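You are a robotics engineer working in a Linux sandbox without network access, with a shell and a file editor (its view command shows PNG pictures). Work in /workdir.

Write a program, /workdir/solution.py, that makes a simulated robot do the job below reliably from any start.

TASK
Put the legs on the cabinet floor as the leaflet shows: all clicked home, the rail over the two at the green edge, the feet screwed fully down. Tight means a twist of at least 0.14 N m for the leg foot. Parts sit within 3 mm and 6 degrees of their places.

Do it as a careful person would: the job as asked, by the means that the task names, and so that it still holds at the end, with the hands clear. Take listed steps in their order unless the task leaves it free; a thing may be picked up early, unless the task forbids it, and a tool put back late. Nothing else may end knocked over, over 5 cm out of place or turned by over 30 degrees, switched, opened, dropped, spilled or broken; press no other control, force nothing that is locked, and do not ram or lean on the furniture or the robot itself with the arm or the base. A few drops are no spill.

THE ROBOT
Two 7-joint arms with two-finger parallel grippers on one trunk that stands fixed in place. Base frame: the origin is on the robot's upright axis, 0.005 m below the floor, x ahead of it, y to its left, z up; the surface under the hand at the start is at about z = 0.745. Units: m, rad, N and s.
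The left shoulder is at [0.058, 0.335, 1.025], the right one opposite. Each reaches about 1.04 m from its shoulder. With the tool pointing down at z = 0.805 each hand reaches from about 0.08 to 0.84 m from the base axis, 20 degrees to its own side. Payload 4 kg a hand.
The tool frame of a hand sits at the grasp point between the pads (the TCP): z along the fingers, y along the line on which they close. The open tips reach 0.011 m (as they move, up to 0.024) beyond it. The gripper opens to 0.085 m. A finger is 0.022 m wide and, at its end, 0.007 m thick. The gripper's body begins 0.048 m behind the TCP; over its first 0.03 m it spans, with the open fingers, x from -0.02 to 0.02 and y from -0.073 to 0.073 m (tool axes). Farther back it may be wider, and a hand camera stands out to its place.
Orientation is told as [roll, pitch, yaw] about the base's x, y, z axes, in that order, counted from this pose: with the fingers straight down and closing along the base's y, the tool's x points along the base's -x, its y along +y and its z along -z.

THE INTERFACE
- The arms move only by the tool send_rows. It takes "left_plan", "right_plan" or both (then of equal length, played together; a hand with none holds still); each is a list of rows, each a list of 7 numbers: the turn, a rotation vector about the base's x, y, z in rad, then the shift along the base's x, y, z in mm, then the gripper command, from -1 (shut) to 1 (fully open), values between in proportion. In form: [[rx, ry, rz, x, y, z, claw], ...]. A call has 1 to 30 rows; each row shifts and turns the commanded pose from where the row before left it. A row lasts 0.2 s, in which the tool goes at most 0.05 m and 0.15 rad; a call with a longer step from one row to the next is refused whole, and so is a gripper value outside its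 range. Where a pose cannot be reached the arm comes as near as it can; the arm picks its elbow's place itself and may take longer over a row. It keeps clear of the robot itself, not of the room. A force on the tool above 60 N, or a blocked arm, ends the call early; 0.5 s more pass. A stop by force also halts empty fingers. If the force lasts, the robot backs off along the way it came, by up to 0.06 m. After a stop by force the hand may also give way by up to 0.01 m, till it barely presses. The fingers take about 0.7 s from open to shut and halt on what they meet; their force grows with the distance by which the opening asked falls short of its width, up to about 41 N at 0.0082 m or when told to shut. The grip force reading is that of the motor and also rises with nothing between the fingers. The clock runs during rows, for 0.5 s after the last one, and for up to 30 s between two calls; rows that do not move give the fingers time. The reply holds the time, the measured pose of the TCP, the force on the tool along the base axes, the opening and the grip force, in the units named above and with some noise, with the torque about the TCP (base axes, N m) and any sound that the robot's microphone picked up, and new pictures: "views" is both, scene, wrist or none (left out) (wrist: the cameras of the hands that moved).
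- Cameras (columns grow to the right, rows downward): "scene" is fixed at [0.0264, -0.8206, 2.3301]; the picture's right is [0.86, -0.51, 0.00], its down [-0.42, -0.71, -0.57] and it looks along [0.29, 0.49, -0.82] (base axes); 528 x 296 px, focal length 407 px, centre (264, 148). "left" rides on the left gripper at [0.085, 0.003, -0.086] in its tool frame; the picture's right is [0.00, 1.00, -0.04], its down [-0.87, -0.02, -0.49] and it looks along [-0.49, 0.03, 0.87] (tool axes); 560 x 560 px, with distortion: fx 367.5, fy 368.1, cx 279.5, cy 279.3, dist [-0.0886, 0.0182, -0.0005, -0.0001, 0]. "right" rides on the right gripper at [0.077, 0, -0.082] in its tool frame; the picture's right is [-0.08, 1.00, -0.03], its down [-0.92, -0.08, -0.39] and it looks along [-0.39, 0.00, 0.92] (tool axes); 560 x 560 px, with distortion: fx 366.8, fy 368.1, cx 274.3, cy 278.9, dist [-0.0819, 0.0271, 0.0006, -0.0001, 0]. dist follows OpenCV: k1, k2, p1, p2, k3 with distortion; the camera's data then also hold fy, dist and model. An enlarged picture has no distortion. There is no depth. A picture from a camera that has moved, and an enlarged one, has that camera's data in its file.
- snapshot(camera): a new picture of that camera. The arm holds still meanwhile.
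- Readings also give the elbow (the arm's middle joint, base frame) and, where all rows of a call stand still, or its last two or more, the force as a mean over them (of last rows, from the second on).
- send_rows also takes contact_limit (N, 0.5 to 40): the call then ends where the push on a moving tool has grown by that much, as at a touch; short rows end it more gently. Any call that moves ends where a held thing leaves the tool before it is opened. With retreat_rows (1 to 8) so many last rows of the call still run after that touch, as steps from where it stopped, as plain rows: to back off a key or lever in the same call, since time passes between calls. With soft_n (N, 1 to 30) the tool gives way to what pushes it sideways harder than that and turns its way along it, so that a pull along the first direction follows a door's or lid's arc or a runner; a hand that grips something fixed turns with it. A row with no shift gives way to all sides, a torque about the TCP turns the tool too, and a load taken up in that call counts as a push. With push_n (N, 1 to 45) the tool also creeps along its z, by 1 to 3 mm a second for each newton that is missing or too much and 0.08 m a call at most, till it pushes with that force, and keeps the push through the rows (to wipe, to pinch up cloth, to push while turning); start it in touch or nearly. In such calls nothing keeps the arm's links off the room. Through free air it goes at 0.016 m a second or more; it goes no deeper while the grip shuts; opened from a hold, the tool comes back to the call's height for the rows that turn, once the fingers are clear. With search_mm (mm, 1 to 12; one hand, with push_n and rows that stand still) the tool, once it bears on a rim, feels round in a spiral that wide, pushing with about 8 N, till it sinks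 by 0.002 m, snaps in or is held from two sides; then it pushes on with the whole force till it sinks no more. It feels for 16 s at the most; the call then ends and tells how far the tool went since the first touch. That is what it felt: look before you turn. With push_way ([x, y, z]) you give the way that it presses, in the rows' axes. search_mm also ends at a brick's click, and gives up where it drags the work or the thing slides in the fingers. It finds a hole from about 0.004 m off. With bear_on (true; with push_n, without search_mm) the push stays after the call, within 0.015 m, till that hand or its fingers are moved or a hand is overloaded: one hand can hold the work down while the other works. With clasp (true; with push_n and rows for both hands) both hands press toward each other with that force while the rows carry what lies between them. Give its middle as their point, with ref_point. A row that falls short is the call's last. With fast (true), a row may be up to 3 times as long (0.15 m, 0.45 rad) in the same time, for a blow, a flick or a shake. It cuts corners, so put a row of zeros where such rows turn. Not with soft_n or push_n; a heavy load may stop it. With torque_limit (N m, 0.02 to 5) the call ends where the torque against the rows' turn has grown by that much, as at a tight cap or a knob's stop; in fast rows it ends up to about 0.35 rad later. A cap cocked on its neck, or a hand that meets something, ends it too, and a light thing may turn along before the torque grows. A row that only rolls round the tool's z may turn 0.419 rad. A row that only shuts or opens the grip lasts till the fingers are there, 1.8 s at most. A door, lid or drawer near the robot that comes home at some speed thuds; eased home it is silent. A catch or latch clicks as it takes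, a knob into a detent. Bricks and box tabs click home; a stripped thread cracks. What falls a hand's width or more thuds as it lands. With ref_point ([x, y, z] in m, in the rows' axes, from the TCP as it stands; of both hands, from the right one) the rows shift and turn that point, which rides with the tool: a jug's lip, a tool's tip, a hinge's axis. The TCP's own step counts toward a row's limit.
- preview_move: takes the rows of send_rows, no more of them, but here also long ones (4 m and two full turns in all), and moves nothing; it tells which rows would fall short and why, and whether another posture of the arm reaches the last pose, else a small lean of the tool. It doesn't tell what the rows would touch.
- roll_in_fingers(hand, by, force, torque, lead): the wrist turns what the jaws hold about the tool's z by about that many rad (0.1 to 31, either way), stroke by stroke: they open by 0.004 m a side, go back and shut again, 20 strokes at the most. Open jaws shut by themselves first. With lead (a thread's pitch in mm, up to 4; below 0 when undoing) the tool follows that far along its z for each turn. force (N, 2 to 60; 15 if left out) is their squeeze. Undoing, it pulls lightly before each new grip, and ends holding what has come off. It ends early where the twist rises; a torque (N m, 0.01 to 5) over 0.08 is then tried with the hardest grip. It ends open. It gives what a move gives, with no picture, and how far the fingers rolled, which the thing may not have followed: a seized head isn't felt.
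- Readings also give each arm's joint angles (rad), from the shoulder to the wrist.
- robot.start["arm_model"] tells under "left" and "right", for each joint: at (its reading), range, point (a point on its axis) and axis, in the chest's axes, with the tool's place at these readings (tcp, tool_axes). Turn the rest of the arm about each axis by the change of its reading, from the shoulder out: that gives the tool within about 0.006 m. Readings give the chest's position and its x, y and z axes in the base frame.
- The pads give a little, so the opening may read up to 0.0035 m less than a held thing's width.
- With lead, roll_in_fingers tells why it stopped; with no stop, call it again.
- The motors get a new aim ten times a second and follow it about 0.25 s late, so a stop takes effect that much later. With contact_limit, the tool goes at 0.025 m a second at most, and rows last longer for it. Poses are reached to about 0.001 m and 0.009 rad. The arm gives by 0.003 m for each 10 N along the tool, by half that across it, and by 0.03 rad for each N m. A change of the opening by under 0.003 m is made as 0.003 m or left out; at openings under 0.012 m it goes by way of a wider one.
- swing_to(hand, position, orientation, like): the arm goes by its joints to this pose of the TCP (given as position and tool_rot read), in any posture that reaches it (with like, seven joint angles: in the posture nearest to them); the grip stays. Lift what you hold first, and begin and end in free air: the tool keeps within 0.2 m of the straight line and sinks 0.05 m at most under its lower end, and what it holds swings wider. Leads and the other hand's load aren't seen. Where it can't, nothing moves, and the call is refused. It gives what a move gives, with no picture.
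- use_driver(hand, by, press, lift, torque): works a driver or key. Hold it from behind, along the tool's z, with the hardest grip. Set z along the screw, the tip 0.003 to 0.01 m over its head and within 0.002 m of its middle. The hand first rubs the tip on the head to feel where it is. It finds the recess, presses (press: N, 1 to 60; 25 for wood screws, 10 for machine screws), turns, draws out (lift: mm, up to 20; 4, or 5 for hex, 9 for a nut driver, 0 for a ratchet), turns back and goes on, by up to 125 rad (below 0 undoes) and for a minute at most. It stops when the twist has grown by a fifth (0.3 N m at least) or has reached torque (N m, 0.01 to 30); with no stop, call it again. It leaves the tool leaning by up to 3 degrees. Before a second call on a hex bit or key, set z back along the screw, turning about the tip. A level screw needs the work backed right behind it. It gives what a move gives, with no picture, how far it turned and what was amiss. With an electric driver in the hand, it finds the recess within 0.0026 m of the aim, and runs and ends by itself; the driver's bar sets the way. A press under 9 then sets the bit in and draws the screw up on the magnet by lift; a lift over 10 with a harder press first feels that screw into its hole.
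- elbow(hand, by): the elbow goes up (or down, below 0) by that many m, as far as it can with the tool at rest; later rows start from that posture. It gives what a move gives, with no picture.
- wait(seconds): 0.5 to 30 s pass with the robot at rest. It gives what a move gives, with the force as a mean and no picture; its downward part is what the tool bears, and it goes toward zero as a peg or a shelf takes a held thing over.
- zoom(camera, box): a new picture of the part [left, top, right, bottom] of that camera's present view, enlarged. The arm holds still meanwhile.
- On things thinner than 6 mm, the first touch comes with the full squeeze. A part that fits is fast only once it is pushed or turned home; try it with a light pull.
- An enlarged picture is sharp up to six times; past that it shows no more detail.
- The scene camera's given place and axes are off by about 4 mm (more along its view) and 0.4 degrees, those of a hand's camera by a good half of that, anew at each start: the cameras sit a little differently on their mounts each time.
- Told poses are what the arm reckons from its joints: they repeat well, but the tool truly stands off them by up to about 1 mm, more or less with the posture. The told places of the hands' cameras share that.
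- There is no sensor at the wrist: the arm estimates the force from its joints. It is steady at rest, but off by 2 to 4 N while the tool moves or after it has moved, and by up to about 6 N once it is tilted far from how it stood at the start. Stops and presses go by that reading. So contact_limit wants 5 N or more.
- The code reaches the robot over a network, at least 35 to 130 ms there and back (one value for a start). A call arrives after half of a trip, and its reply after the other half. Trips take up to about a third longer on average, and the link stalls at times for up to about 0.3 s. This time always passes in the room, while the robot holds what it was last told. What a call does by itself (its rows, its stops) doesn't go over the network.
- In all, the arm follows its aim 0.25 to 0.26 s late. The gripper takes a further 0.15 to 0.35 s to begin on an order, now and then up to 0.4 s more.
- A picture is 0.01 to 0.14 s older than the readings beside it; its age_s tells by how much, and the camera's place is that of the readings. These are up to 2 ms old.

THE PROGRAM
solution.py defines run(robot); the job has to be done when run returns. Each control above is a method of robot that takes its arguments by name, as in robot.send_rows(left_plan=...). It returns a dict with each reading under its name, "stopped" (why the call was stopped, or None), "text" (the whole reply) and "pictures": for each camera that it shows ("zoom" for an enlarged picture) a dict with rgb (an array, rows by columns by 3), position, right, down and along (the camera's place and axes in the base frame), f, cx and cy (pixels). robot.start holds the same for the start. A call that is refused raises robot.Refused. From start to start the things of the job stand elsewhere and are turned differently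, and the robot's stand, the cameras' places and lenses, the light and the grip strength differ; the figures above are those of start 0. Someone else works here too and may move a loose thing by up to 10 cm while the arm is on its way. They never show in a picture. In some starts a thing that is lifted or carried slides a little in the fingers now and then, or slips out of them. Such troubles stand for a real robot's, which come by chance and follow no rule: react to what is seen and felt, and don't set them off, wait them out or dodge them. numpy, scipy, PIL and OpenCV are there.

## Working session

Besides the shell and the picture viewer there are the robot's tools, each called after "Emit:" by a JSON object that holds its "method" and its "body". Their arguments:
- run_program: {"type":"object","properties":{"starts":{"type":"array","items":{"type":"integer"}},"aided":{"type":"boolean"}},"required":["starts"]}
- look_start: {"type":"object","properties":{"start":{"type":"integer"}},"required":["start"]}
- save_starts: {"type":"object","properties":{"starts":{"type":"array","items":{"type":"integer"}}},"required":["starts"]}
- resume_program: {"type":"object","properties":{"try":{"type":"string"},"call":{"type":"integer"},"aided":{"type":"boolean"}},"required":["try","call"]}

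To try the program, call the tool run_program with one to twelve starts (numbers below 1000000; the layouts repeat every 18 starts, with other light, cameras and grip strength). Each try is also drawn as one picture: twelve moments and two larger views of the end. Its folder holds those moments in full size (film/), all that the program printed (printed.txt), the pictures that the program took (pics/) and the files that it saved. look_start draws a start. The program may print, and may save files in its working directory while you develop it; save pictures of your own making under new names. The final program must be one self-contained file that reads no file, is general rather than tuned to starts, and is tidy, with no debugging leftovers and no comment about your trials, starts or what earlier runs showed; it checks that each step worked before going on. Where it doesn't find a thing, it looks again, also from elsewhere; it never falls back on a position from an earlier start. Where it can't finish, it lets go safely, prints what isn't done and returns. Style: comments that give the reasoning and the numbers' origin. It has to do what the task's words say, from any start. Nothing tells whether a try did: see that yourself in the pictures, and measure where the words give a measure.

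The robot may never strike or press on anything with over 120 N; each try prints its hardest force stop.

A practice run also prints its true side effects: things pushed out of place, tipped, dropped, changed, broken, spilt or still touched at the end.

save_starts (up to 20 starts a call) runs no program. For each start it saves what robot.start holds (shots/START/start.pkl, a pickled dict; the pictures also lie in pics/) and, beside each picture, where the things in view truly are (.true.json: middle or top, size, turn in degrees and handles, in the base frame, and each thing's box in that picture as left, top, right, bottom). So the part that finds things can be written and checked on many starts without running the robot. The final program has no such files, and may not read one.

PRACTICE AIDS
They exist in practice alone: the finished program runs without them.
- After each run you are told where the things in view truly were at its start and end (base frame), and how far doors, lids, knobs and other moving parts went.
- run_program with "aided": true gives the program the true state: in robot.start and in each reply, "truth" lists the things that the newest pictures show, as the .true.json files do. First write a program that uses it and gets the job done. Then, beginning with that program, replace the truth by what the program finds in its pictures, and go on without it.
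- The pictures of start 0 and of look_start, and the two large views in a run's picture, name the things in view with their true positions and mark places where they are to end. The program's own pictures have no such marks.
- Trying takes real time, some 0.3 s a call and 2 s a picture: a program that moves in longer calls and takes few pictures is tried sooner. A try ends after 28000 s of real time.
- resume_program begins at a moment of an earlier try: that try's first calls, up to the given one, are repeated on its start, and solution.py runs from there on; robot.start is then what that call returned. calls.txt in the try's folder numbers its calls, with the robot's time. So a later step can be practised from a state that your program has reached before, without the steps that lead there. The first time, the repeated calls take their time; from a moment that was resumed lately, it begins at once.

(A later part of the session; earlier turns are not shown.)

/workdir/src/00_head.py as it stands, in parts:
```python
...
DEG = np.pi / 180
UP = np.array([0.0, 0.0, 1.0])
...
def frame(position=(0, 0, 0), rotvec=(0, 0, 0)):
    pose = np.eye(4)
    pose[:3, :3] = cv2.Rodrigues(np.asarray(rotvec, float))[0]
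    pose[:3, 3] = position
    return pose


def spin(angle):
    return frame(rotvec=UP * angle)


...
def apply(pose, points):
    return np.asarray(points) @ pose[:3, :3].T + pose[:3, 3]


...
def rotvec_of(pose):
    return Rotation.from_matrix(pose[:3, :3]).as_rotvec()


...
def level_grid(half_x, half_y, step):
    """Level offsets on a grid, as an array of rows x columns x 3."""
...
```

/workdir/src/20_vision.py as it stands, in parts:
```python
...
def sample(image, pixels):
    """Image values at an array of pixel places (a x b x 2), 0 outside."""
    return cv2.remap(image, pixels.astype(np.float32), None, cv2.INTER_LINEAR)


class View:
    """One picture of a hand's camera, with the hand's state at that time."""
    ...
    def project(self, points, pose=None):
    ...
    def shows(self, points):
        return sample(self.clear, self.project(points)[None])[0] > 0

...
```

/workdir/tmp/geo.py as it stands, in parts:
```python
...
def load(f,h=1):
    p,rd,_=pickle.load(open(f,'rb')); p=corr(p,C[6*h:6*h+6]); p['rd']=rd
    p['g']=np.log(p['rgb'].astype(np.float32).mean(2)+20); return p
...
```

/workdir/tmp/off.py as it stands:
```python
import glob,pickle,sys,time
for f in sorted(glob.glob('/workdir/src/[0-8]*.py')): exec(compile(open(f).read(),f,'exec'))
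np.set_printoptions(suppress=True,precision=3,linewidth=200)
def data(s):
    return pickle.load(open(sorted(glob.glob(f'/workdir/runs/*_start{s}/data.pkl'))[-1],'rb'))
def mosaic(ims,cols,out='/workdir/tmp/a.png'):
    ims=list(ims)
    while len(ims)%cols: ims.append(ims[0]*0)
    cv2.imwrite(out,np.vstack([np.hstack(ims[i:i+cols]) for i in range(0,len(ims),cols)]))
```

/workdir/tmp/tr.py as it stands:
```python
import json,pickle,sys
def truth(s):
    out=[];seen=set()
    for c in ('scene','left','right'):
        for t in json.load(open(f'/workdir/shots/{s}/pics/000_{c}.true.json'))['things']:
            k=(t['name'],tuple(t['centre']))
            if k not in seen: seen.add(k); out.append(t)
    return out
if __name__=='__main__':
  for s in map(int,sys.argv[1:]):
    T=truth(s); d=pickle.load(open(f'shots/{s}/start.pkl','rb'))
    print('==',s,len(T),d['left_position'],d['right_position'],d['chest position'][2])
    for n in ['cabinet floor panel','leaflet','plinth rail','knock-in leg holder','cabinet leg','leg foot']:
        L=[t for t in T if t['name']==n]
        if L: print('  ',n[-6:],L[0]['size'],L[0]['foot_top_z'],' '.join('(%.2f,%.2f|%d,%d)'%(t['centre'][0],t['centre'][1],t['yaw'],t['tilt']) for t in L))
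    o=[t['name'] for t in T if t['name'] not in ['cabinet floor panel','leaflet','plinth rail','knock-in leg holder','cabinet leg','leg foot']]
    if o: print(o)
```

View /workdir/start0/pics/000_scene.png

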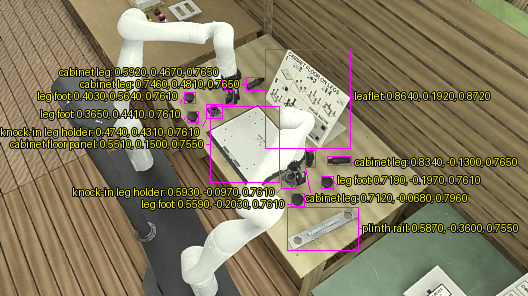

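```bash
cd /workdir && cat tmp/t1.py && python3 tmp/tr.py 0 1 2 3 4 5 6 7 8 9 10 11 12 13 14 15 16 17
```

```text
from off import *
ims=[]
for s in range(13):
    d=data(s); V=[View(*a,np.eye(4)) for a in [d['first']]+d['cal']]; t=time.time()
    ok=[match_hole_pattern(v,0.76) is not None for v in V]
    p,sc=match_hole_pattern(V[0],0.76); t1=time.time(); p,sc,C=calibrate(V,p,sc)
    T=[t for t in d['truth'].values() if 'panel' in t['name']][0]
    print(s,sum(ok),np.round((p[:3,3]-UP*0.008*sc-T['centre'])*1000,1),round(sc*368-T['size'][0]*1000,1),round(np.degrees(rotvec_of(p)[2]),1),T['yaw'],[np.round(c[:3,3]*1000,1) for c in C.values()],round(t1-t,1),round(time.time()-t1,1))
    pickle.dump((p,sc,C),open(f'tmp/cal{s}.pkl','wb'))
    if p[0,1]<0: p=p@spin(np.pi)
    V=[View(*a,C[a[1]]) for a in d['cal']+d['sur']]
    G=apply(p,level_grid(0.85,0.45,0.003)+(0,0.12,-0.016*sc-0.003)); 
    A=np.array([np.where(sample(v.clear,v.project(G))[...,None]>0,sample(v.rgb,v.project(G)),np.nan) for v in V]); im=np.nan_to_num(np.nanmedian(A,0)).astype(np.uint8)
    ims.append(np.rot90(im)[:,:,::-1])
mosaic(ims[:12],3)
== 0 15 [0.4871, 0.241, 1.0475] [0.4992, -0.2165, 1.0578] 1.025
    panel [0.361, 0.278, 0.016] [0.748, 0.763] (0.55,0.15|-86,0)
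   eaflet [0.403, 0.185, 0.255] [0.745, 0.999] (0.86,0.19|-81,0)
   h rail [0.314, 0.051, 0.021] [0.745, 0.765] (0.59,-0.36|177,0)
   holder [0.069, 0.055, 0.033] [0.745, 0.778] (0.59,-0.10|-74,0) (0.45,-0.17|-23,0) (0.58,0.59|-55,0) (0.47,0.43|-87,0)
   et leg [0.041, 0.041, 0.103] [0.74, 0.789] (0.75,0.48|-178,86) (0.71,-0.07|-75,0) (0.59,0.47|37,86) (0.83,-0.13|-23,86)
   g foot [0.055, 0.055, 0.033] [0.745, 0.778] (0.56,-0.20|117,0) (0.36,0.44|-82,0) (0.40,0.56|22,0) (0.72,-0.20|-176,0)
== 1 14 [0.4354, 0.1488, 1.0644] [0.4824, -0.2506, 1.0563] 1.0249
    panel [0.39, 0.301, 0.017] [0.741, 0.758] (0.56,0.03|-92,0)
   h rail [0.339, 0.055, 0.022] [0.738, 0.76] (0.56,-0.43|-6,0)
   holder [0.074, 0.059, 0.036] [0.738, 0.774] (0.78,-0.33|-66,0) (0.42,-0.25|173,0) (0.68,0.33|-62,0) (0.80,0.42|126,0)
   et leg [0.044, 0.044, 0.111] [0.734, 0.786] (0.83,0.27|-134,86) (0.74,-0.17|97,86) (0.56,0.39|174,86) (0.66,-0.30|-75,0)
   g foot [0.059, 0.059, 0.036] [0.738, 0.774] (0.41,0.47|168,0) (0.57,-0.32|129,0) (0.43,0.38|62,0) (0.53,-0.23|18,0)
== 2 14 [0.5424, 0.0318, 1.0718] [0.4623, -0.4241, 1.0324] 1.0248
    panel [0.363, 0.28, 0.016] [0.751, 0.767] (0.57,-0.12|-93,0)
   h rail [0.315, 0.051, 0.021] [0.748, 0.769] (0.54,-0.53|-23,0)
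   holder [0.069, 0.055, 0.033] [0.748, 0.782] (0.60,0.30|149,0) (0.50,-0.65|-69,0) (0.49,0.30|90,0) (0.55,0.19|-12,0)
   et leg [0.041, 0.041, 0.103] [0.744, 0.793] (0.84,0.13|42,86) (0.73,-0.37|159,86) (0.73,0.20|111,86) (0.79,-0.47|-18,86)
   g foot [0.055, 0.055, 0.033] [0.748, 0.782] (0.45,0.20|11,0) (0.63,-0.39|-87,0) (0.50,-0.38|-107,0) (0.44,-0.41|34,0)
== 3 14 [0.5059, 0.2778, 1.0173] [0.3734, -0.0455, 1.0893] 1.0248
    panel [0.38, 0.294, 0.017] [0.749, 0.766] (0.58,0.09|-88,0)
   h rail [0.331, 0.054, 0.022] [0.746, 0.768] (0.59,-0.46|179,0)
   holder [0.072, 0.058, 0.035] [0.746, 0.782] (0.84,-0.29|68,0) (0.44,-0.24|88,0) (0.64,0.35|-77,0) (0.67,-0.19|-175,0)
   et leg [0.043, 0.043, 0.109] [0.742, 0.793] (0.73,0.35|-88,86) (0.84,-0.17|39,86) (0.70,0.46|14,86) (0.69,-0.28|-15,86)
   g foot [0.058, 0.058, 0.035] [0.746, 0.782] (0.52,0.50|5,0) (0.56,-0.20|-103,0) (0.54,0.37|-85,0) (0.45,0.40|84,0)
== 4 14 [0.4518, 0.0844, 1.0841] [0.5031, -0.4087, 1.087] 1.0248
    panel [0.357, 0.276, 0.016] [0.745, 0.761] (0.54,-0.11|-94,0)
   h rail [0.311, 0.05, 0.02] [0.742, 0.763] (0.52,-0.62|-41,0)
   holder [0.068, 0.054, 0.033] [0.742, 0.775] (0.45,0.21|-55,0) (0.63,0.18|-122,0) (0.49,0.40|159,0) (0.54,-0.43|-85,0)
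   et leg [0.041, 0.041, 0.102] [0.738, 0.786] (0.55,0.18|-75,86) (0.75,-0.34|-146,86) (0.79,0.28|-104,86) (0.74,-0.47|50,86)
   g foot [0.054, 0.054, 0.033] [0.742, 0.775] (0.73,0.18|41,0) (0.62,-0.38|3,0) (0.45,-0.41|179,0) (0.65,-0.46|-10,0)
== 5 14 [0.501, 0.2109, 1.0236] [0.4239, -0.1801, 1.0946] 1.0247
    panel [0.366, 0.282, 0.016] [0.749, 0.765] (0.57,0.04|-84,0)
   h rail [0.318, 0.052, 0.021] [0.746, 0.767] (0.67,-0.43|170,0)
   holder [0.07, 0.056, 0.034] [0.746, 0.78] (0.46,0.38|60,0) (0.46,-0.29|25,0) (0.57,0.40|70,0) (0.80,0.39|-120,0)
   et leg [0.042, 0.042, 0.104] [0.745, 0.789] (0.74,0.24|168,89) (0.81,-0.20|-90,86) (0.68,0.34|-86,86) (0.75,-0.32|-96,0)
   g foot [0.056, 0.056, 0.034] [0.746, 0.78] (0.40,0.50|149,0) (0.71,-0.24|-76,0) (0.56,-0.19|-169,0) (0.57,-0.32|163,0)
== 6 15 [0.5279, 0.1282, 1.0268] [0.4445, -0.3122, 1.0627] 1.0247
    panel [0.363, 0.28, 0.016] [0.742, 0.758] (0.59,-0.04|-87,0)
   eaflet [0.415, 0.19, 0.262] [0.739, 1.001] (0.90,0.02|-90,0)
   h rail [0.315, 0.051, 0.021] [0.739, 0.76] (0.70,-0.46|-8,0)
   holder [0.069, 0.055, 0.034] [0.739, 0.773] (0.42,0.30|103,0) (0.65,0.42|114,0) (0.67,-0.38|-173,0) (0.46,-0.50|-23,0)
   et leg [0.041, 0.041, 0.104] [0.735, 0.784] (0.83,0.29|166,86) (0.74,-0.28|12,86) (0.70,0.28|-179,86) (0.79,-0.39|-96,0)
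   g foot [0.055, 0.055, 0.034] [0.739, 0.773] (0.41,0.45|67,0) (0.56,0.22|-92,0) (0.46,-0.34|-174,0) (0.89,-0.31|16,0)
== 7 15 [0.5153, 0.1742, 0.9862] [0.5428, -0.2243, 0.9821] 1.0246
    panel [0.394, 0.304, 0.017] [0.741, 0.758] (0.57,0.04|-93,0)
   eaflet [0.412, 0.189, 0.26] [0.738, 0.999] (0.88,0.01|-94,0)
   h rail [0.343, 0.056, 0.023] [0.738, 0.761] (0.54,-0.47|168,0)
   holder [0.075, 0.06, 0.036] [0.738, 0.775] (0.65,0.50|-156,0) (0.41,-0.23|-89,0) (0.62,0.31|-29,0) (0.46,0.37|-1,0)
   et leg [0.045, 0.045, 0.113] [0.734, 0.787] (0.80,0.30|-160,86) (0.81,-0.26|-16,86) (0.70,0.38|90,86) (0.80,-0.38|87,86)
   g foot [0.06, 0.06, 0.036] [0.738, 0.775] (0.45,0.47|-17,0) (0.71,-0.23|-118,0) (0.50,-0.29|97,0) (0.60,-0.24|-99,0)
== 8 14 [0.5375, 0.0784, 1.0316] [0.4449, -0.3126, 1.0869] 1.0248
    panel [0.383, 0.296, 0.017] [0.741, 0.757] (0.58,0.03|-94,0)
   h rail [0.333, 0.054, 0.022] [0.738, 0.76] (0.67,-0.48|9,0)
   holder [0.073, 0.058, 0.035] [0.738, 0.773] (0.45,0.32|-81,0) (0.53,-0.24|-120,0) (0.81,-0.32|-77,0) (0.60,0.41|8,0)
   et leg [0.044, 0.044, 0.109] [0.733, 0.785] (0.82,0.31|-111,86) (0.73,-0.25|-165,86) (0.73,0.31|84,86) (0.71,-0.35|85,86)
   g foot [0.058, 0.058, 0.035] [0.738, 0.773] (0.47,0.41|38,0) (0.54,0.33|10,0) (0.62,-0.22|101,0) (0.53,-0.38|129,0)
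== 9 14 [0.5202, 0.1588, 1.0297] [0.4875, -0.2409, 1.0662] 1.0248
    panel [0.373, 0.287, 0.016] [0.741, 0.757] (0.56,0.05|-93,0)
   h rail [0.324, 0.053, 0.021] [0.738, 0.759] (0.52,-0.35|-11,0)
   holder [0.071, 0.057, 0.034] [0.738, 0.773] (0.72,0.34|40,0) (0.50,-0.25|-89,0) (0.59,0.35|42,0) (0.58,-0.27|-107,0)
   et leg [0.043, 0.043, 0.106] [0.734, 0.784] (0.82,0.23|179,86) (0.76,-0.22|160,86) (0.86,0.34|32,86) (0.68,-0.28|-75,0)
   g foot [0.057, 0.057, 0.034] [0.738, 0.773] (0.47,0.38|-117,0) (0.57,-0.44|92,0) (0.67,0.46|28,0) (0.88,-0.24|19,0)
== 10 14 [0.4537, 0.073, 1.0267] [0.5267, -0.515, 1.0277] 1.0247
    panel [0.384, 0.296, 0.017] [0.748, 0.765] (0.62,-0.01|-88,0)
   h rail [0.334, 0.054, 0.022] [0.745, 0.767] (0.66,-0.53|174,0)
   holder [0.073, 0.058, 0.035] [0.745, 0.781] (0.50,0.45|-92,0) (0.64,0.30|-67,0) (0.61,0.40|-143,0) (0.58,-0.36|-169,0)
   et leg [0.044, 0.044, 0.11] [0.741, 0.793] (0.93,0.24|-31,86) (0.71,-0.28|-30,86) (0.87,0.37|92,86) (0.82,-0.37|109,86)
   g foot [0.058, 0.058, 0.035] [0.745, 0.781] (0.48,-0.39|175,0) (0.47,0.29|30,0) (0.52,-0.26|107,0) (0.70,-0.36|-92,0)
== 11 14 [0.4988, 0.2169, 0.997] [0.505, -0.2015, 1.0436] 1.0246
    panel [0.34, 0.262, 0.015] [0.745, 0.759] (0.62,0.08|-93,0)
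   h rail [0.295, 0.048, 0.019] [0.742, 0.761] (0.58,-0.36|12,0)
   holder [0.065, 0.052, 0.031] [0.742, 0.773] (0.53,0.34|36,0) (0.46,-0.24|-142,0) (0.63,0.51|32,0) (0.51,0.45|-126,0)
   et leg [0.039, 0.039, 0.097] [0.738, 0.783] (0.75,0.35|38,86) (0.83,-0.20|-44,86) (0.79,0.47|68,86) (0.86,-0.33|-3,86)
   g foot [0.052, 0.052, 0.031] [0.742, 0.773] (0.64,0.32|102,0) (0.63,-0.19|-100,0) (0.56,-0.26|-120,0) (0.57,-0.43|-96,0)
== 12 14 [0.5021, 0.2086, 1.0433] [0.5149, -0.2617, 0.9932] 1.0248
    panel [0.356, 0.275, 0.015] [0.734, 0.749] (0.57,0.04|-92,0)
   h rail [0.31, 0.05, 0.02] [0.731, 0.751] (0.70,-0.42|-5,0)
   holder [0.068, 0.054, 0.033] [0.731, 0.764] (0.55,-0.26|-2,0) (0.41,-0.24|-170,0) (0.65,0.46|158,0) (0.46,-0.34|111,0)
   et leg [0.041, 0.041, 0.102] [0.726, 0.775] (0.68,0.32|175,86) (0.76,-0.26|-25,86) (0.73,0.44|81,86) (0.89,-0.30|-173,86)
   g foot [0.054, 0.054, 0.033] [0.731, 0.764] (0.47,0.48|-30,0) (0.40,0.39|-118,0) (0.54,0.29|34,0) (0.66,-0.23|114,0)
== 13 14 [0.4514, -0.0866, 1.0257] [0.3988, -0.4238, 1.0977] 1.0249
    panel [0.371, 0.286, 0.016] [0.752, 0.768] (0.54,-0.14|-97,0)
   h rail [0.322, 0.052, 0.021] [0.749, 0.77] (0.47,-0.62|-5,0)
   holder [0.071, 0.056, 0.034] [0.749, 0.783] (0.42,0.16|171,0) (0.76,0.22|127,0) (0.55,0.31|68,0) (0.68,0.29|56,0)
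   et leg [0.042, 0.042, 0.106] [0.745, 0.794] (0.55,0.18|-128,86) (0.74,-0.39|-20,86) (0.65,0.14|-96,86) (0.63,-0.51|-97,86)
   g foot [0.056, 0.056, 0.034] [0.749, 0.783] (0.38,-0.51|135,0) (0.56,-0.48|-159,0) (0.86,-0.41|-129,0) (0.44,-0.43|-176,0)
== 14 14 [0.4547, 0.0666, 1.0524] [0.5043, -0.3725, 1.0239] 1.0248
    panel [0.378, 0.292, 0.016] [0.751, 0.768] (0.53,-0.02|-87,0)
   h rail [0.329, 0.053, 0.022] [0.748, 0.77] (0.64,-0.52|-169,0)
   holder [0.072, 0.058, 0.035] [0.748, 0.783] (0.62,0.30|84,0) (0.43,-0.32|-80,0) (0.73,0.15|-92,0) (0.52,-0.33|-94,0)
   et leg [0.043, 0.043, 0.108] [0.744, 0.795] (0.72,0.31|101,86) (0.77,-0.28|-105,86) (0.67,0.43|-30,86) (0.69,-0.41|85,86)
   g foot [0.058, 0.058, 0.035] [0.748, 0.783] (0.43,0.44|62,0) (0.60,-0.28|173,0) (0.43,0.26|99,0) (0.55,-0.43|-101,0)
== 15 14 [0.4567, 0.0567, 0.9964] [0.4377, -0.4253, 1.087] 1.025
    panel [0.343, 0.265, 0.015] [0.739, 0.754] (0.57,-0.05|-100,0)
   h rail [0.298, 0.049, 0.02] [0.736, 0.756] (0.54,-0.49|19,0)
   holder [0.065, 0.052, 0.032] [0.736, 0.768] (0.54,0.26|96,0) (0.63,0.26|38,0) (0.76,-0.37|-50,0) (0.51,-0.33|73,0)
   et leg [0.039, 0.039, 0.098] [0.732, 0.778] (0.82,0.22|62,86) (0.69,-0.31|-98,86) (0.61,0.37|-67,86) (0.88,-0.36|-81,86)
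   g foot [0.052, 0.052, 0.032] [0.736, 0.768] (0.48,0.35|68,0) (0.70,0.22|-137,0) (0.42,-0.36|131,0) (0.60,-0.30|34,0)
== 16 15 [0.5358, 0.089, 1.0091] [0.454, -0.2993, 1.0661] 1.0248
    panel [0.398, 0.307, 0.017] [0.748, 0.765] (0.57,-0.02|-86,0)
   eaflet [0.397, 0.182, 0.251] [0.745, 0.996] (0.92,0.05|-83,0)
   h rail [0.346, 0.056, 0.023] [0.745, 0.768] (0.60,-0.46|19,0)
   holder [0.076, 0.061, 0.037] [0.745, 0.782] (0.46,0.49|74,0) (0.45,-0.30|-15,0) (0.58,0.27|-52,0) (0.42,0.28|37,0)
   et leg [0.045, 0.045, 0.114] [0.741, 0.794] (0.72,0.24|-52,86) (0.82,-0.21|-166,86) (0.74,0.40|92,86) (0.83,-0.35|75,86)
   g foot [0.061, 0.061, 0.037] [0.745, 0.782] (0.57,-0.33|-64,0) (0.65,-0.27|-77,0) (0.38,0.40|4,0) (0.72,-0.34|-79,0)
== 17 14 [0.3742, -0.0368, 1.0014] [0.4994, -0.5626, 0.9867] 1.0245
    panel [0.384, 0.297, 0.017] [0.74, 0.757] (0.60,-0.04|-95,0)
   h rail [0.334, 0.054, 0.022] [0.737, 0.759] (0.61,-0.53|25,0)
   holder [0.073, 0.059, 0.036] [0.737, 0.773] (0.52,0.30|-11,0) (0.44,-0.31|-109,0) (0.71,-0.36|-160,0) (0.49,0.41|-88,0)
   et leg [0.044, 0.044, 0.11] [0.733, 0.784] (0.68,0.23|49,86) (0.91,-0.32|-103,86) (0.74,0.35|-11,86) (0.84,-0.30|-96,0)
   g foot [0.059, 0.059, 0.036] [0.737, 0.773] (0.57,-0.30|-2,0) (0.56,0.21|-173,0) (0.62,0.37|83,0) (0.57,-0.41|-88,0)
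```

```bash
cd /workdir && cat > tmp/t2.py <<'EOF'
from off import *
ims=[]
for s in range(12):
    d=data(s)
    for i in (2,9):
        ims.append(cv2.resize(np.asarray(d['sur'][i][0]['rgb'])[:,:,::-1],(320,320),interpolation=cv2.INTER_AREA))
mosaic(ims,6)
print(list(data(0)['truth'].values())[:3])
EOF
python3 tmp/t2.py
```

```text
[{'name': 'plinth rail', 'centre': [0.587, -0.36, 0.755], 'size': [0.314, 0.051, 0.021], 'yaw': 177.0, 'tilt': 0, 'foot_top_z': [0.745, 0.765]}, {'name': 'knock-in leg holder', 'centre': [0.593, -0.097, 0.761], 'size': [0.069, 0.055, 0.033], 'yaw': -74.0, 'tilt': 0, 'foot_top_z': [0.745, 0.778]}, {'name': 'knock-in leg holder', 'centre': [0.452, -0.17, 0.761], 'size': [0.069, 0.055, 0.033], 'yaw': -23.0, 'tilt': 0, 'foot_top_z': [0.745, 0.778]}]
```

View /workdir/tmp/a.png

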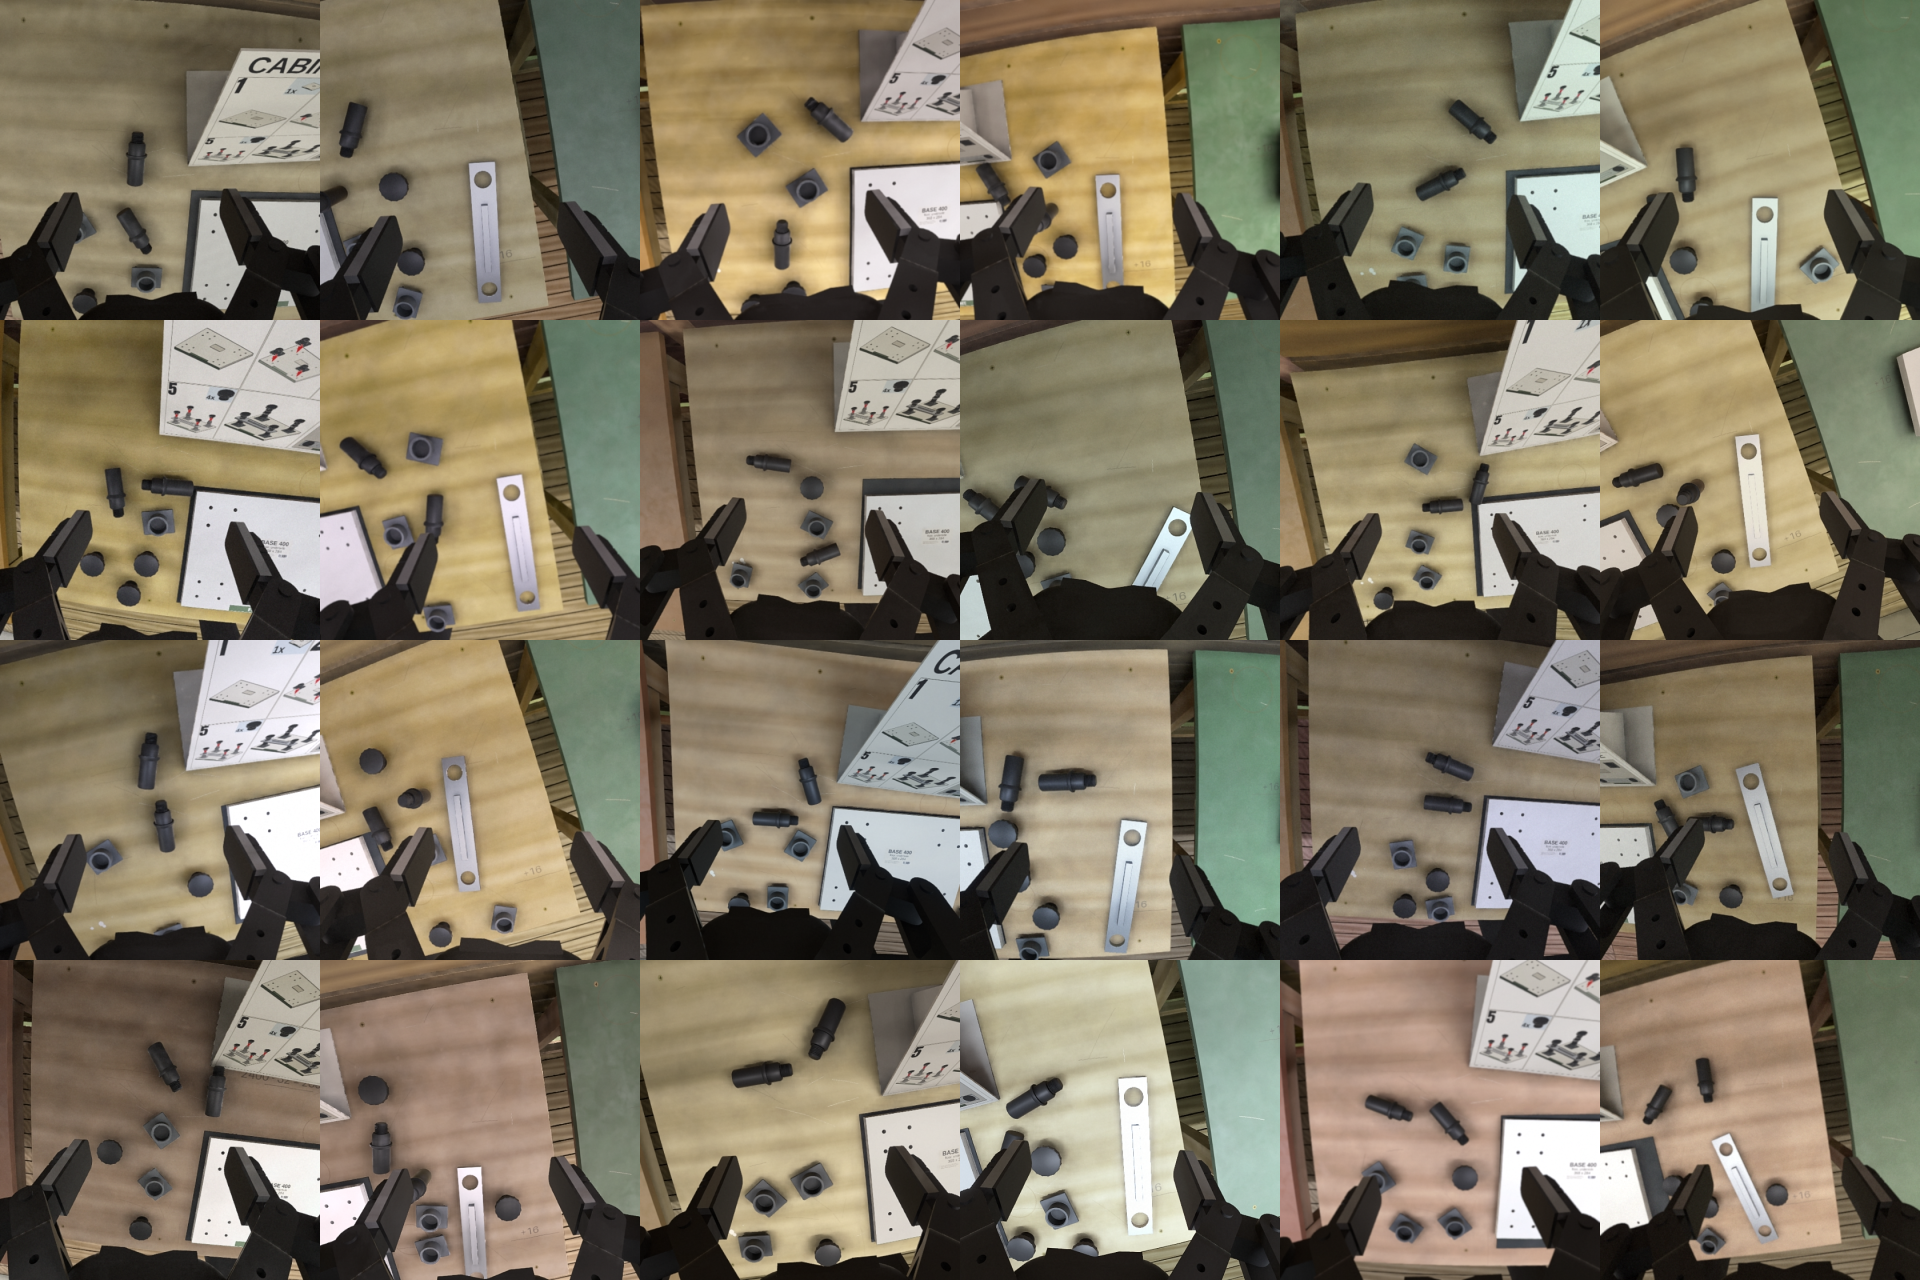

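```bash
cd /workdir && cat >> tmp/off.py <<'EOF'
def setup(s):
    d=data(s); p,sc,C=pickle.load(open(f'/workdir/tmp/cal{s}.pkl','rb'))
    if p[0,1]<0: p=p@spin(np.pi)
    return d,p,sc,[View(*a,C[a[1]]) for a in d['cal']],[View(*a,C[a[1]]) for a in d['sur']]
EOF
cat > tmp/t2.py <<'EOF'
from off import *
ims=[]
ramp=lambda v,a,b: np.clip((v-a)/(b-a),0,1)
for s in range(12):
    d,p,sc,Vc,Vs=setup(s)
    g=level_grid(0.56,0.17,0.01).reshape(-1,3); g=g[np.abs(g[:,0])>0.24]; G=apply(p,g+(0,0,-0.019))
    gp=apply(p,level_grid(0.15,0.1,0.01).reshape(-1,3))
    cols=[]
    for i,v in enumerate(Vc+Vs):
        sh=v.shows(G); c=np.median(sample(v.rgb,v.project(G[sh])[None])[0],0) if sh.sum()>30 else np.zeros(3)
        sh=v.shows(gp); cp=np.median(sample(v.rgb,v.project(gp[sh])[None])[0],0) if sh.sum()>30 else np.zeros(3)
        cols.append((v.hand_name,c,cp))
        if i-10 in (2,9):
            r=(cv2.GaussianBlur(v.rgb.astype(np.float32),(0,0),1.0)+3)/(c+3); b=np.log(r[...,2]/r[...,0])
            dark=np.maximum(ramp(r[...,0],0.45,0.3),ramp(r[...,0],0.9,0.75)*ramp(b,0.1,0.22))
            pale=ramp(r[...,2],1.0,1.2)*ramp(b,0.08,0.2)
            im=(np.dstack([dark,pale,1-v.clear])*255).astype(np.uint8)
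            ims.append(cv2.resize(im,(320,320),interpolation=cv2.INTER_AREA))
    if s<4:
      for h in ('left','right'): print(s,h,' '.join('%d,%d,%d/%d'%(*c,cp[0]) for n,c,cp in cols if n==h))
mosaic(ims,6)
EOF
python3 tmp/t2.py
```

```text
0 left 129,119,96/204 156,144,116/208 149,137,111/214 156,146,121/211 142,132,107/184 158,146,117/201 150,138,109/195 146,135,107/192 133,122,97/0 153,141,112/192 157,145,116/199
0 right 137,126,102/183 134,123,101/177 137,125,107/192 161,149,123/201 126,115,93/177 161,149,122/194 157,146,119/193 139,128,104/171 145,134,110/0 150,139,114/0 139,129,105/0
1 left 175,149,102/208 201,173,123/213 171,145,100/204 184,161,120/221 184,158,113/221 194,166,116/220 192,165,115/219 196,167,117/233 200,170,120/0 196,167,117/226 200,171,119/227
1 right 211,177,113/235 191,160,102/215 164,138,90/218 196,167,114/225 188,156,98/228 199,173,111/210 204,174,113/219 199,169,107/224 192,168,113/0 207,181,119/224 205,178,118/227
2 left 128,120,92/186 139,133,104/186 114,107,81/174 145,140,109/189 142,138,107/183 129,123,96/191 141,135,104/202 147,140,108/212 143,139,108/0 150,145,113/209 145,140,109/0
2 right 146,133,102/208 145,134,103/202 175,162,122/220 156,144,110/204 152,140,106/201 174,163,126/217 162,153,119/202 154,144,110/194 178,167,129/0 177,166,127/228 154,144,110/209
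3 left 143,128,88/216 162,143,99/198 134,118,82/207 159,142,99/193 164,147,103/195 160,141,94/200 164,144,96/215 159,141,95/217 160,141,94/0 180,159,107/232 159,141,94/201
3 right 165,143,98/216 157,136,94/206 145,127,94/208 169,149,106/220 121,107,83/206 197,172,119/221 188,165,114/221 190,166,114/225 192,170,116/225 187,164,113/220 200,176,120/0
```

View /workdir/tmp/a.png

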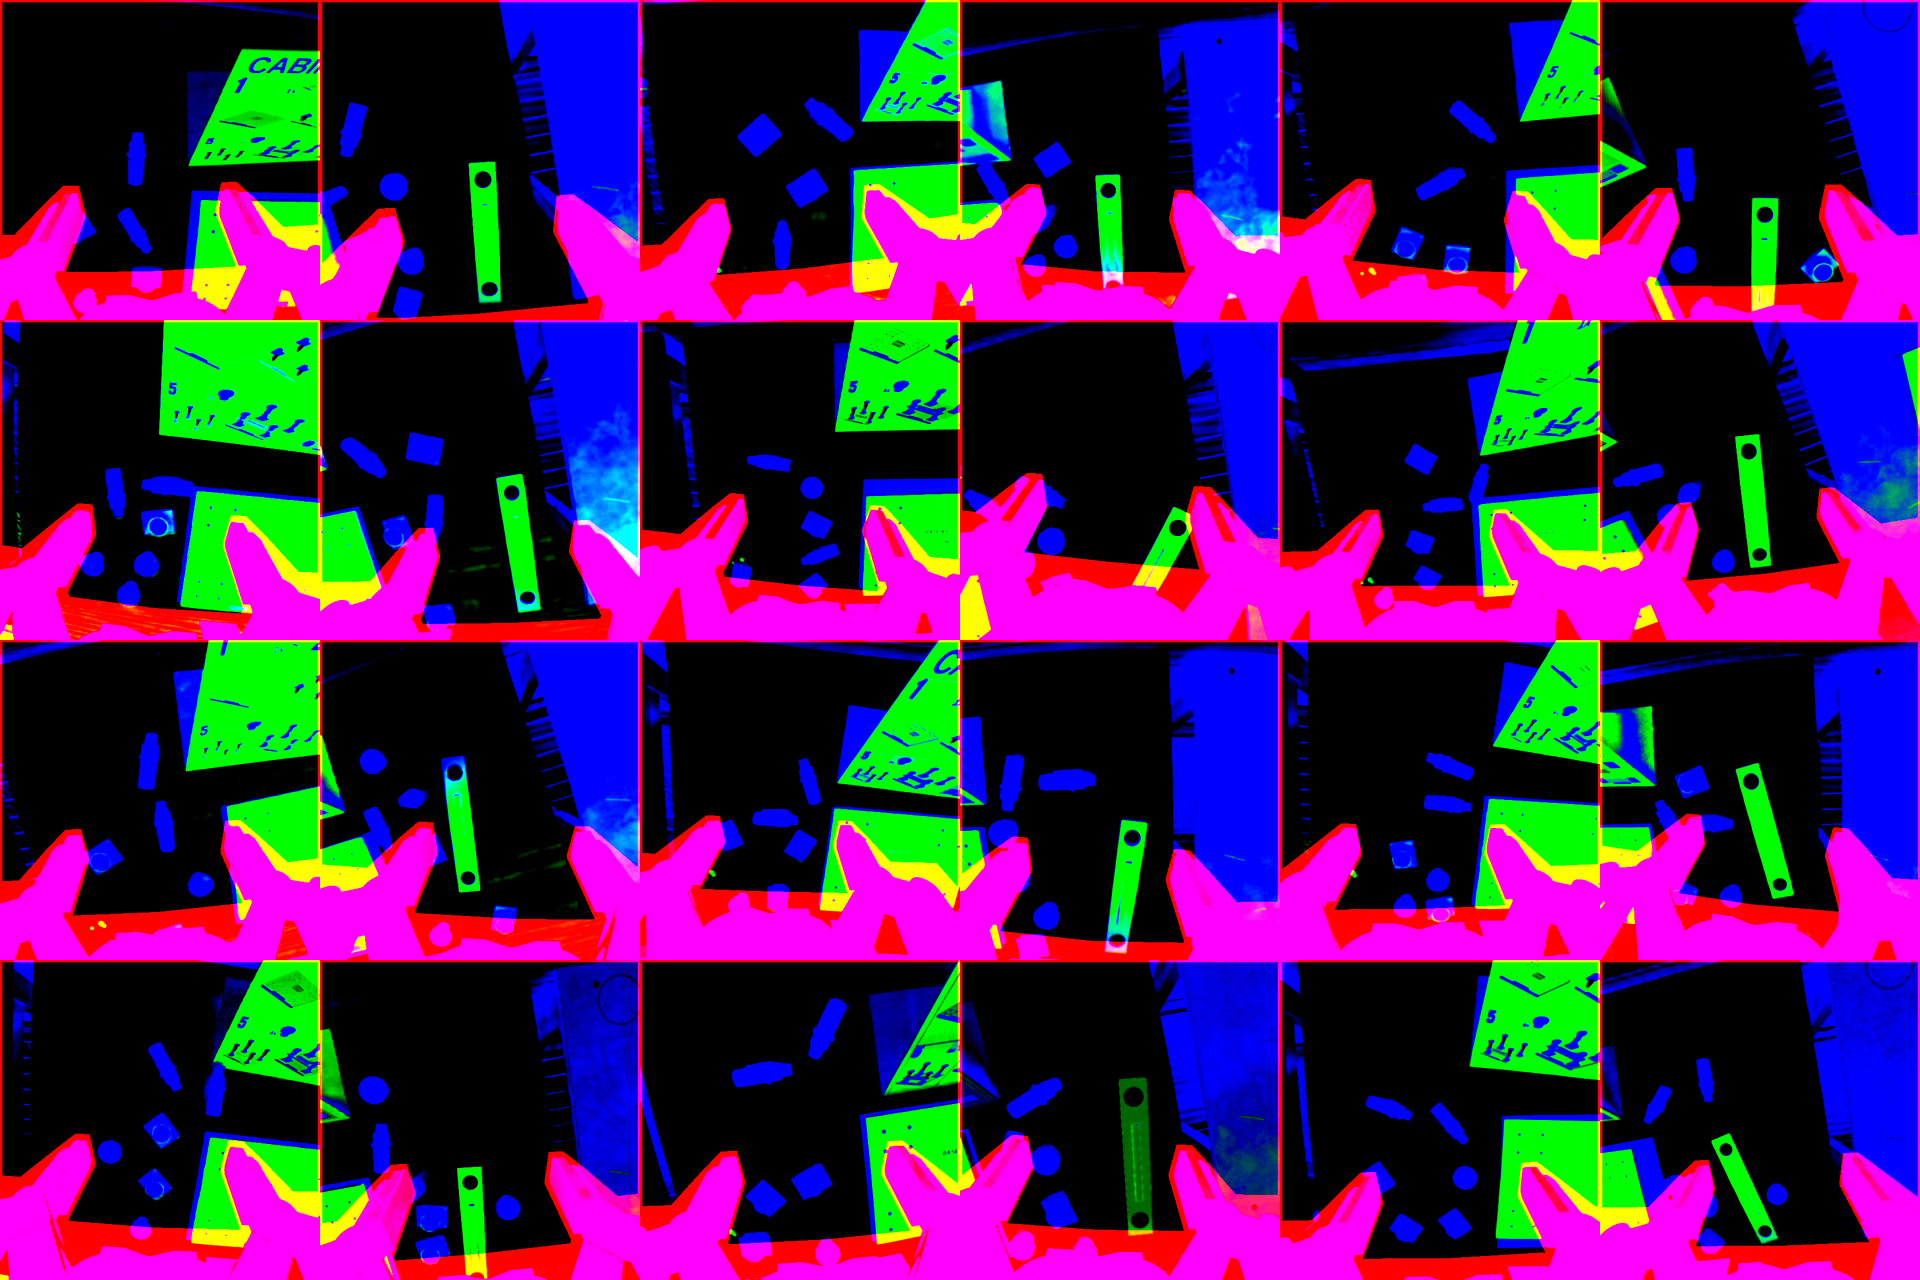

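```bash
cd /workdir && cat > tmp/t3.py <<'EOF'
from off import *
st=pickle.load(open('/workdir/shots/0/start.pkl','rb')); print(st['arm_model']['left']['range'],st['arm_model']['right']['range'])
ims=[]
for s in (0,1,7,10):
    d,p,sc,Vc,Vs=setup(s)
    T=[t for t in d['truth'].values() if t['name']=='leaflet'][0]; print(T)
    w,dp,h=T['size']; base=frame((*T['centre'][:2],T['foot_top_z'][0]),UP*T['yaw']*DEG)@frame((0,-dp/2,0))
    for v in (Vs[2],Vs[8],Vc[2]):
        im=v.rgb[:,:,::-1].copy()
        for th,col in ((20,(0,0,255)),(25,(0,255,0)),(30,(255,0,0))):
            b=h*np.tan(th*DEG); P=np.array([(-w/2,0,0),(w/2,0,0),(w/2,b,h),(-w/2,b,h),(-w/2,0,0)])
            P=np.vstack([np.linspace(a,b,20) for a,b in zip(P,P[1:])])
            cv2.polylines(im,[v.project(apply(base,P)).astype(np.int32)],False,col,1)
        P=np.array([(-w/2,0,0),(w/2,0,0),(w/2,dp,0),(-w/2,dp,0),(-w/2,0,0)]); P=np.vstack([np.linspace(a,b,20) for a,b in zip(P,P[1:])])
        cv2.polylines(im,[v.project(apply(base,P)).astype(np.int32)],False,(0,255,255),1)
        ims.append(cv2.resize(im,(420,420),interpolation=cv2.INTER_AREA))
mosaic(ims,4)
for s in range(13):
    d,p,sc,Vc,Vs=setup(s)
    T=[t for t in d['truth'].values() if t['name']=='leaflet'][0]; w,dp,h=T['size']; base=frame((*T['centre'][:2],T['foot_top_z'][0]),UP*T['yaw']*DEG)@frame((0,-dp/2,0))
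    r=inv(p)@base; print(s,T['size'],r[:3,3],np.degrees(rotvec_of(r)[2]).round(1))
EOF
python3 tmp/t3.py
```

```text
[[-3.05433, 3.05433], [-2.19911, 2.19911], [-3.05433, 3.05433], [0.03491, 2.53073], [-3.05433, 3.05433], [-2.04204, 2.04204], [-3.05433, 3.05433]] [[-3.05433, 3.05433], [-2.19911, 2.19911], [-3.05433, 3.05433], [0.03491, 2.53073], [-3.05433, 3.05433], [-2.04204, 2.04204], [-3.05433, 3.05433]]
{'name': 'leaflet', 'centre': [0.864, 0.192, 0.872], 'size': [0.403, 0.185, 0.255], 'yaw': -81.0, 'tilt': 0, 'foot_top_z': [0.745, 0.999]}
{'name': 'leaflet', 'centre': [0.903, -0.015, 0.871], 'size': [0.421, 0.193, 0.266], 'yaw': -93.0, 'tilt': 0, 'foot_top_z': [0.738, 1.004]}
{'name': 'leaflet', 'centre': [0.877, 0.013, 0.868], 'size': [0.412, 0.189, 0.26], 'yaw': -94.0, 'tilt': 0, 'foot_top_z': [0.738, 0.999]}
{'name': 'leaflet', 'centre': [0.914, -0.069, 0.882], 'size': [0.433, 0.198, 0.273], 'yaw': -87.0, 'tilt': 0, 'foot_top_z': [0.745, 1.019]}
0 [0.403, 0.185, 0.255] [-0.01   0.223 -0.018] 4.6
1 [0.421, 0.193, 0.266] [ 0.035  0.25  -0.019] -1.0
2 [0.428, 0.196, 0.27] [ 0.044  0.268 -0.018] 3.5
3 [0.434, 0.199, 0.274] [-0.065  0.257 -0.02 ] -1.0
4 [0.426, 0.195, 0.269] [-0.038  0.289 -0.018] -0.2
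5 [0.424, 0.195, 0.268] [ 0.042  0.284 -0.017] 5.1
6 [0.415, 0.19, 0.262] [-0.047  0.216 -0.018] -3.1
7 [0.412, 0.189, 0.26] [ 0.009  0.211 -0.02 ] -1.5
8 [0.422, 0.194, 0.267] [ 0.017  0.261 -0.017] -3.3
9 [0.409, 0.188, 0.258] [-0.005  0.294 -0.019] -1.7
10 [0.433, 0.198, 0.273] [ 0.065  0.189 -0.02 ] 0.8
11 [0.399, 0.183, 0.252] [-0.043  0.221 -0.017] -4.1
12 [0.451, 0.207, 0.285] [-0.013  0.247 -0.018] 5.6
```

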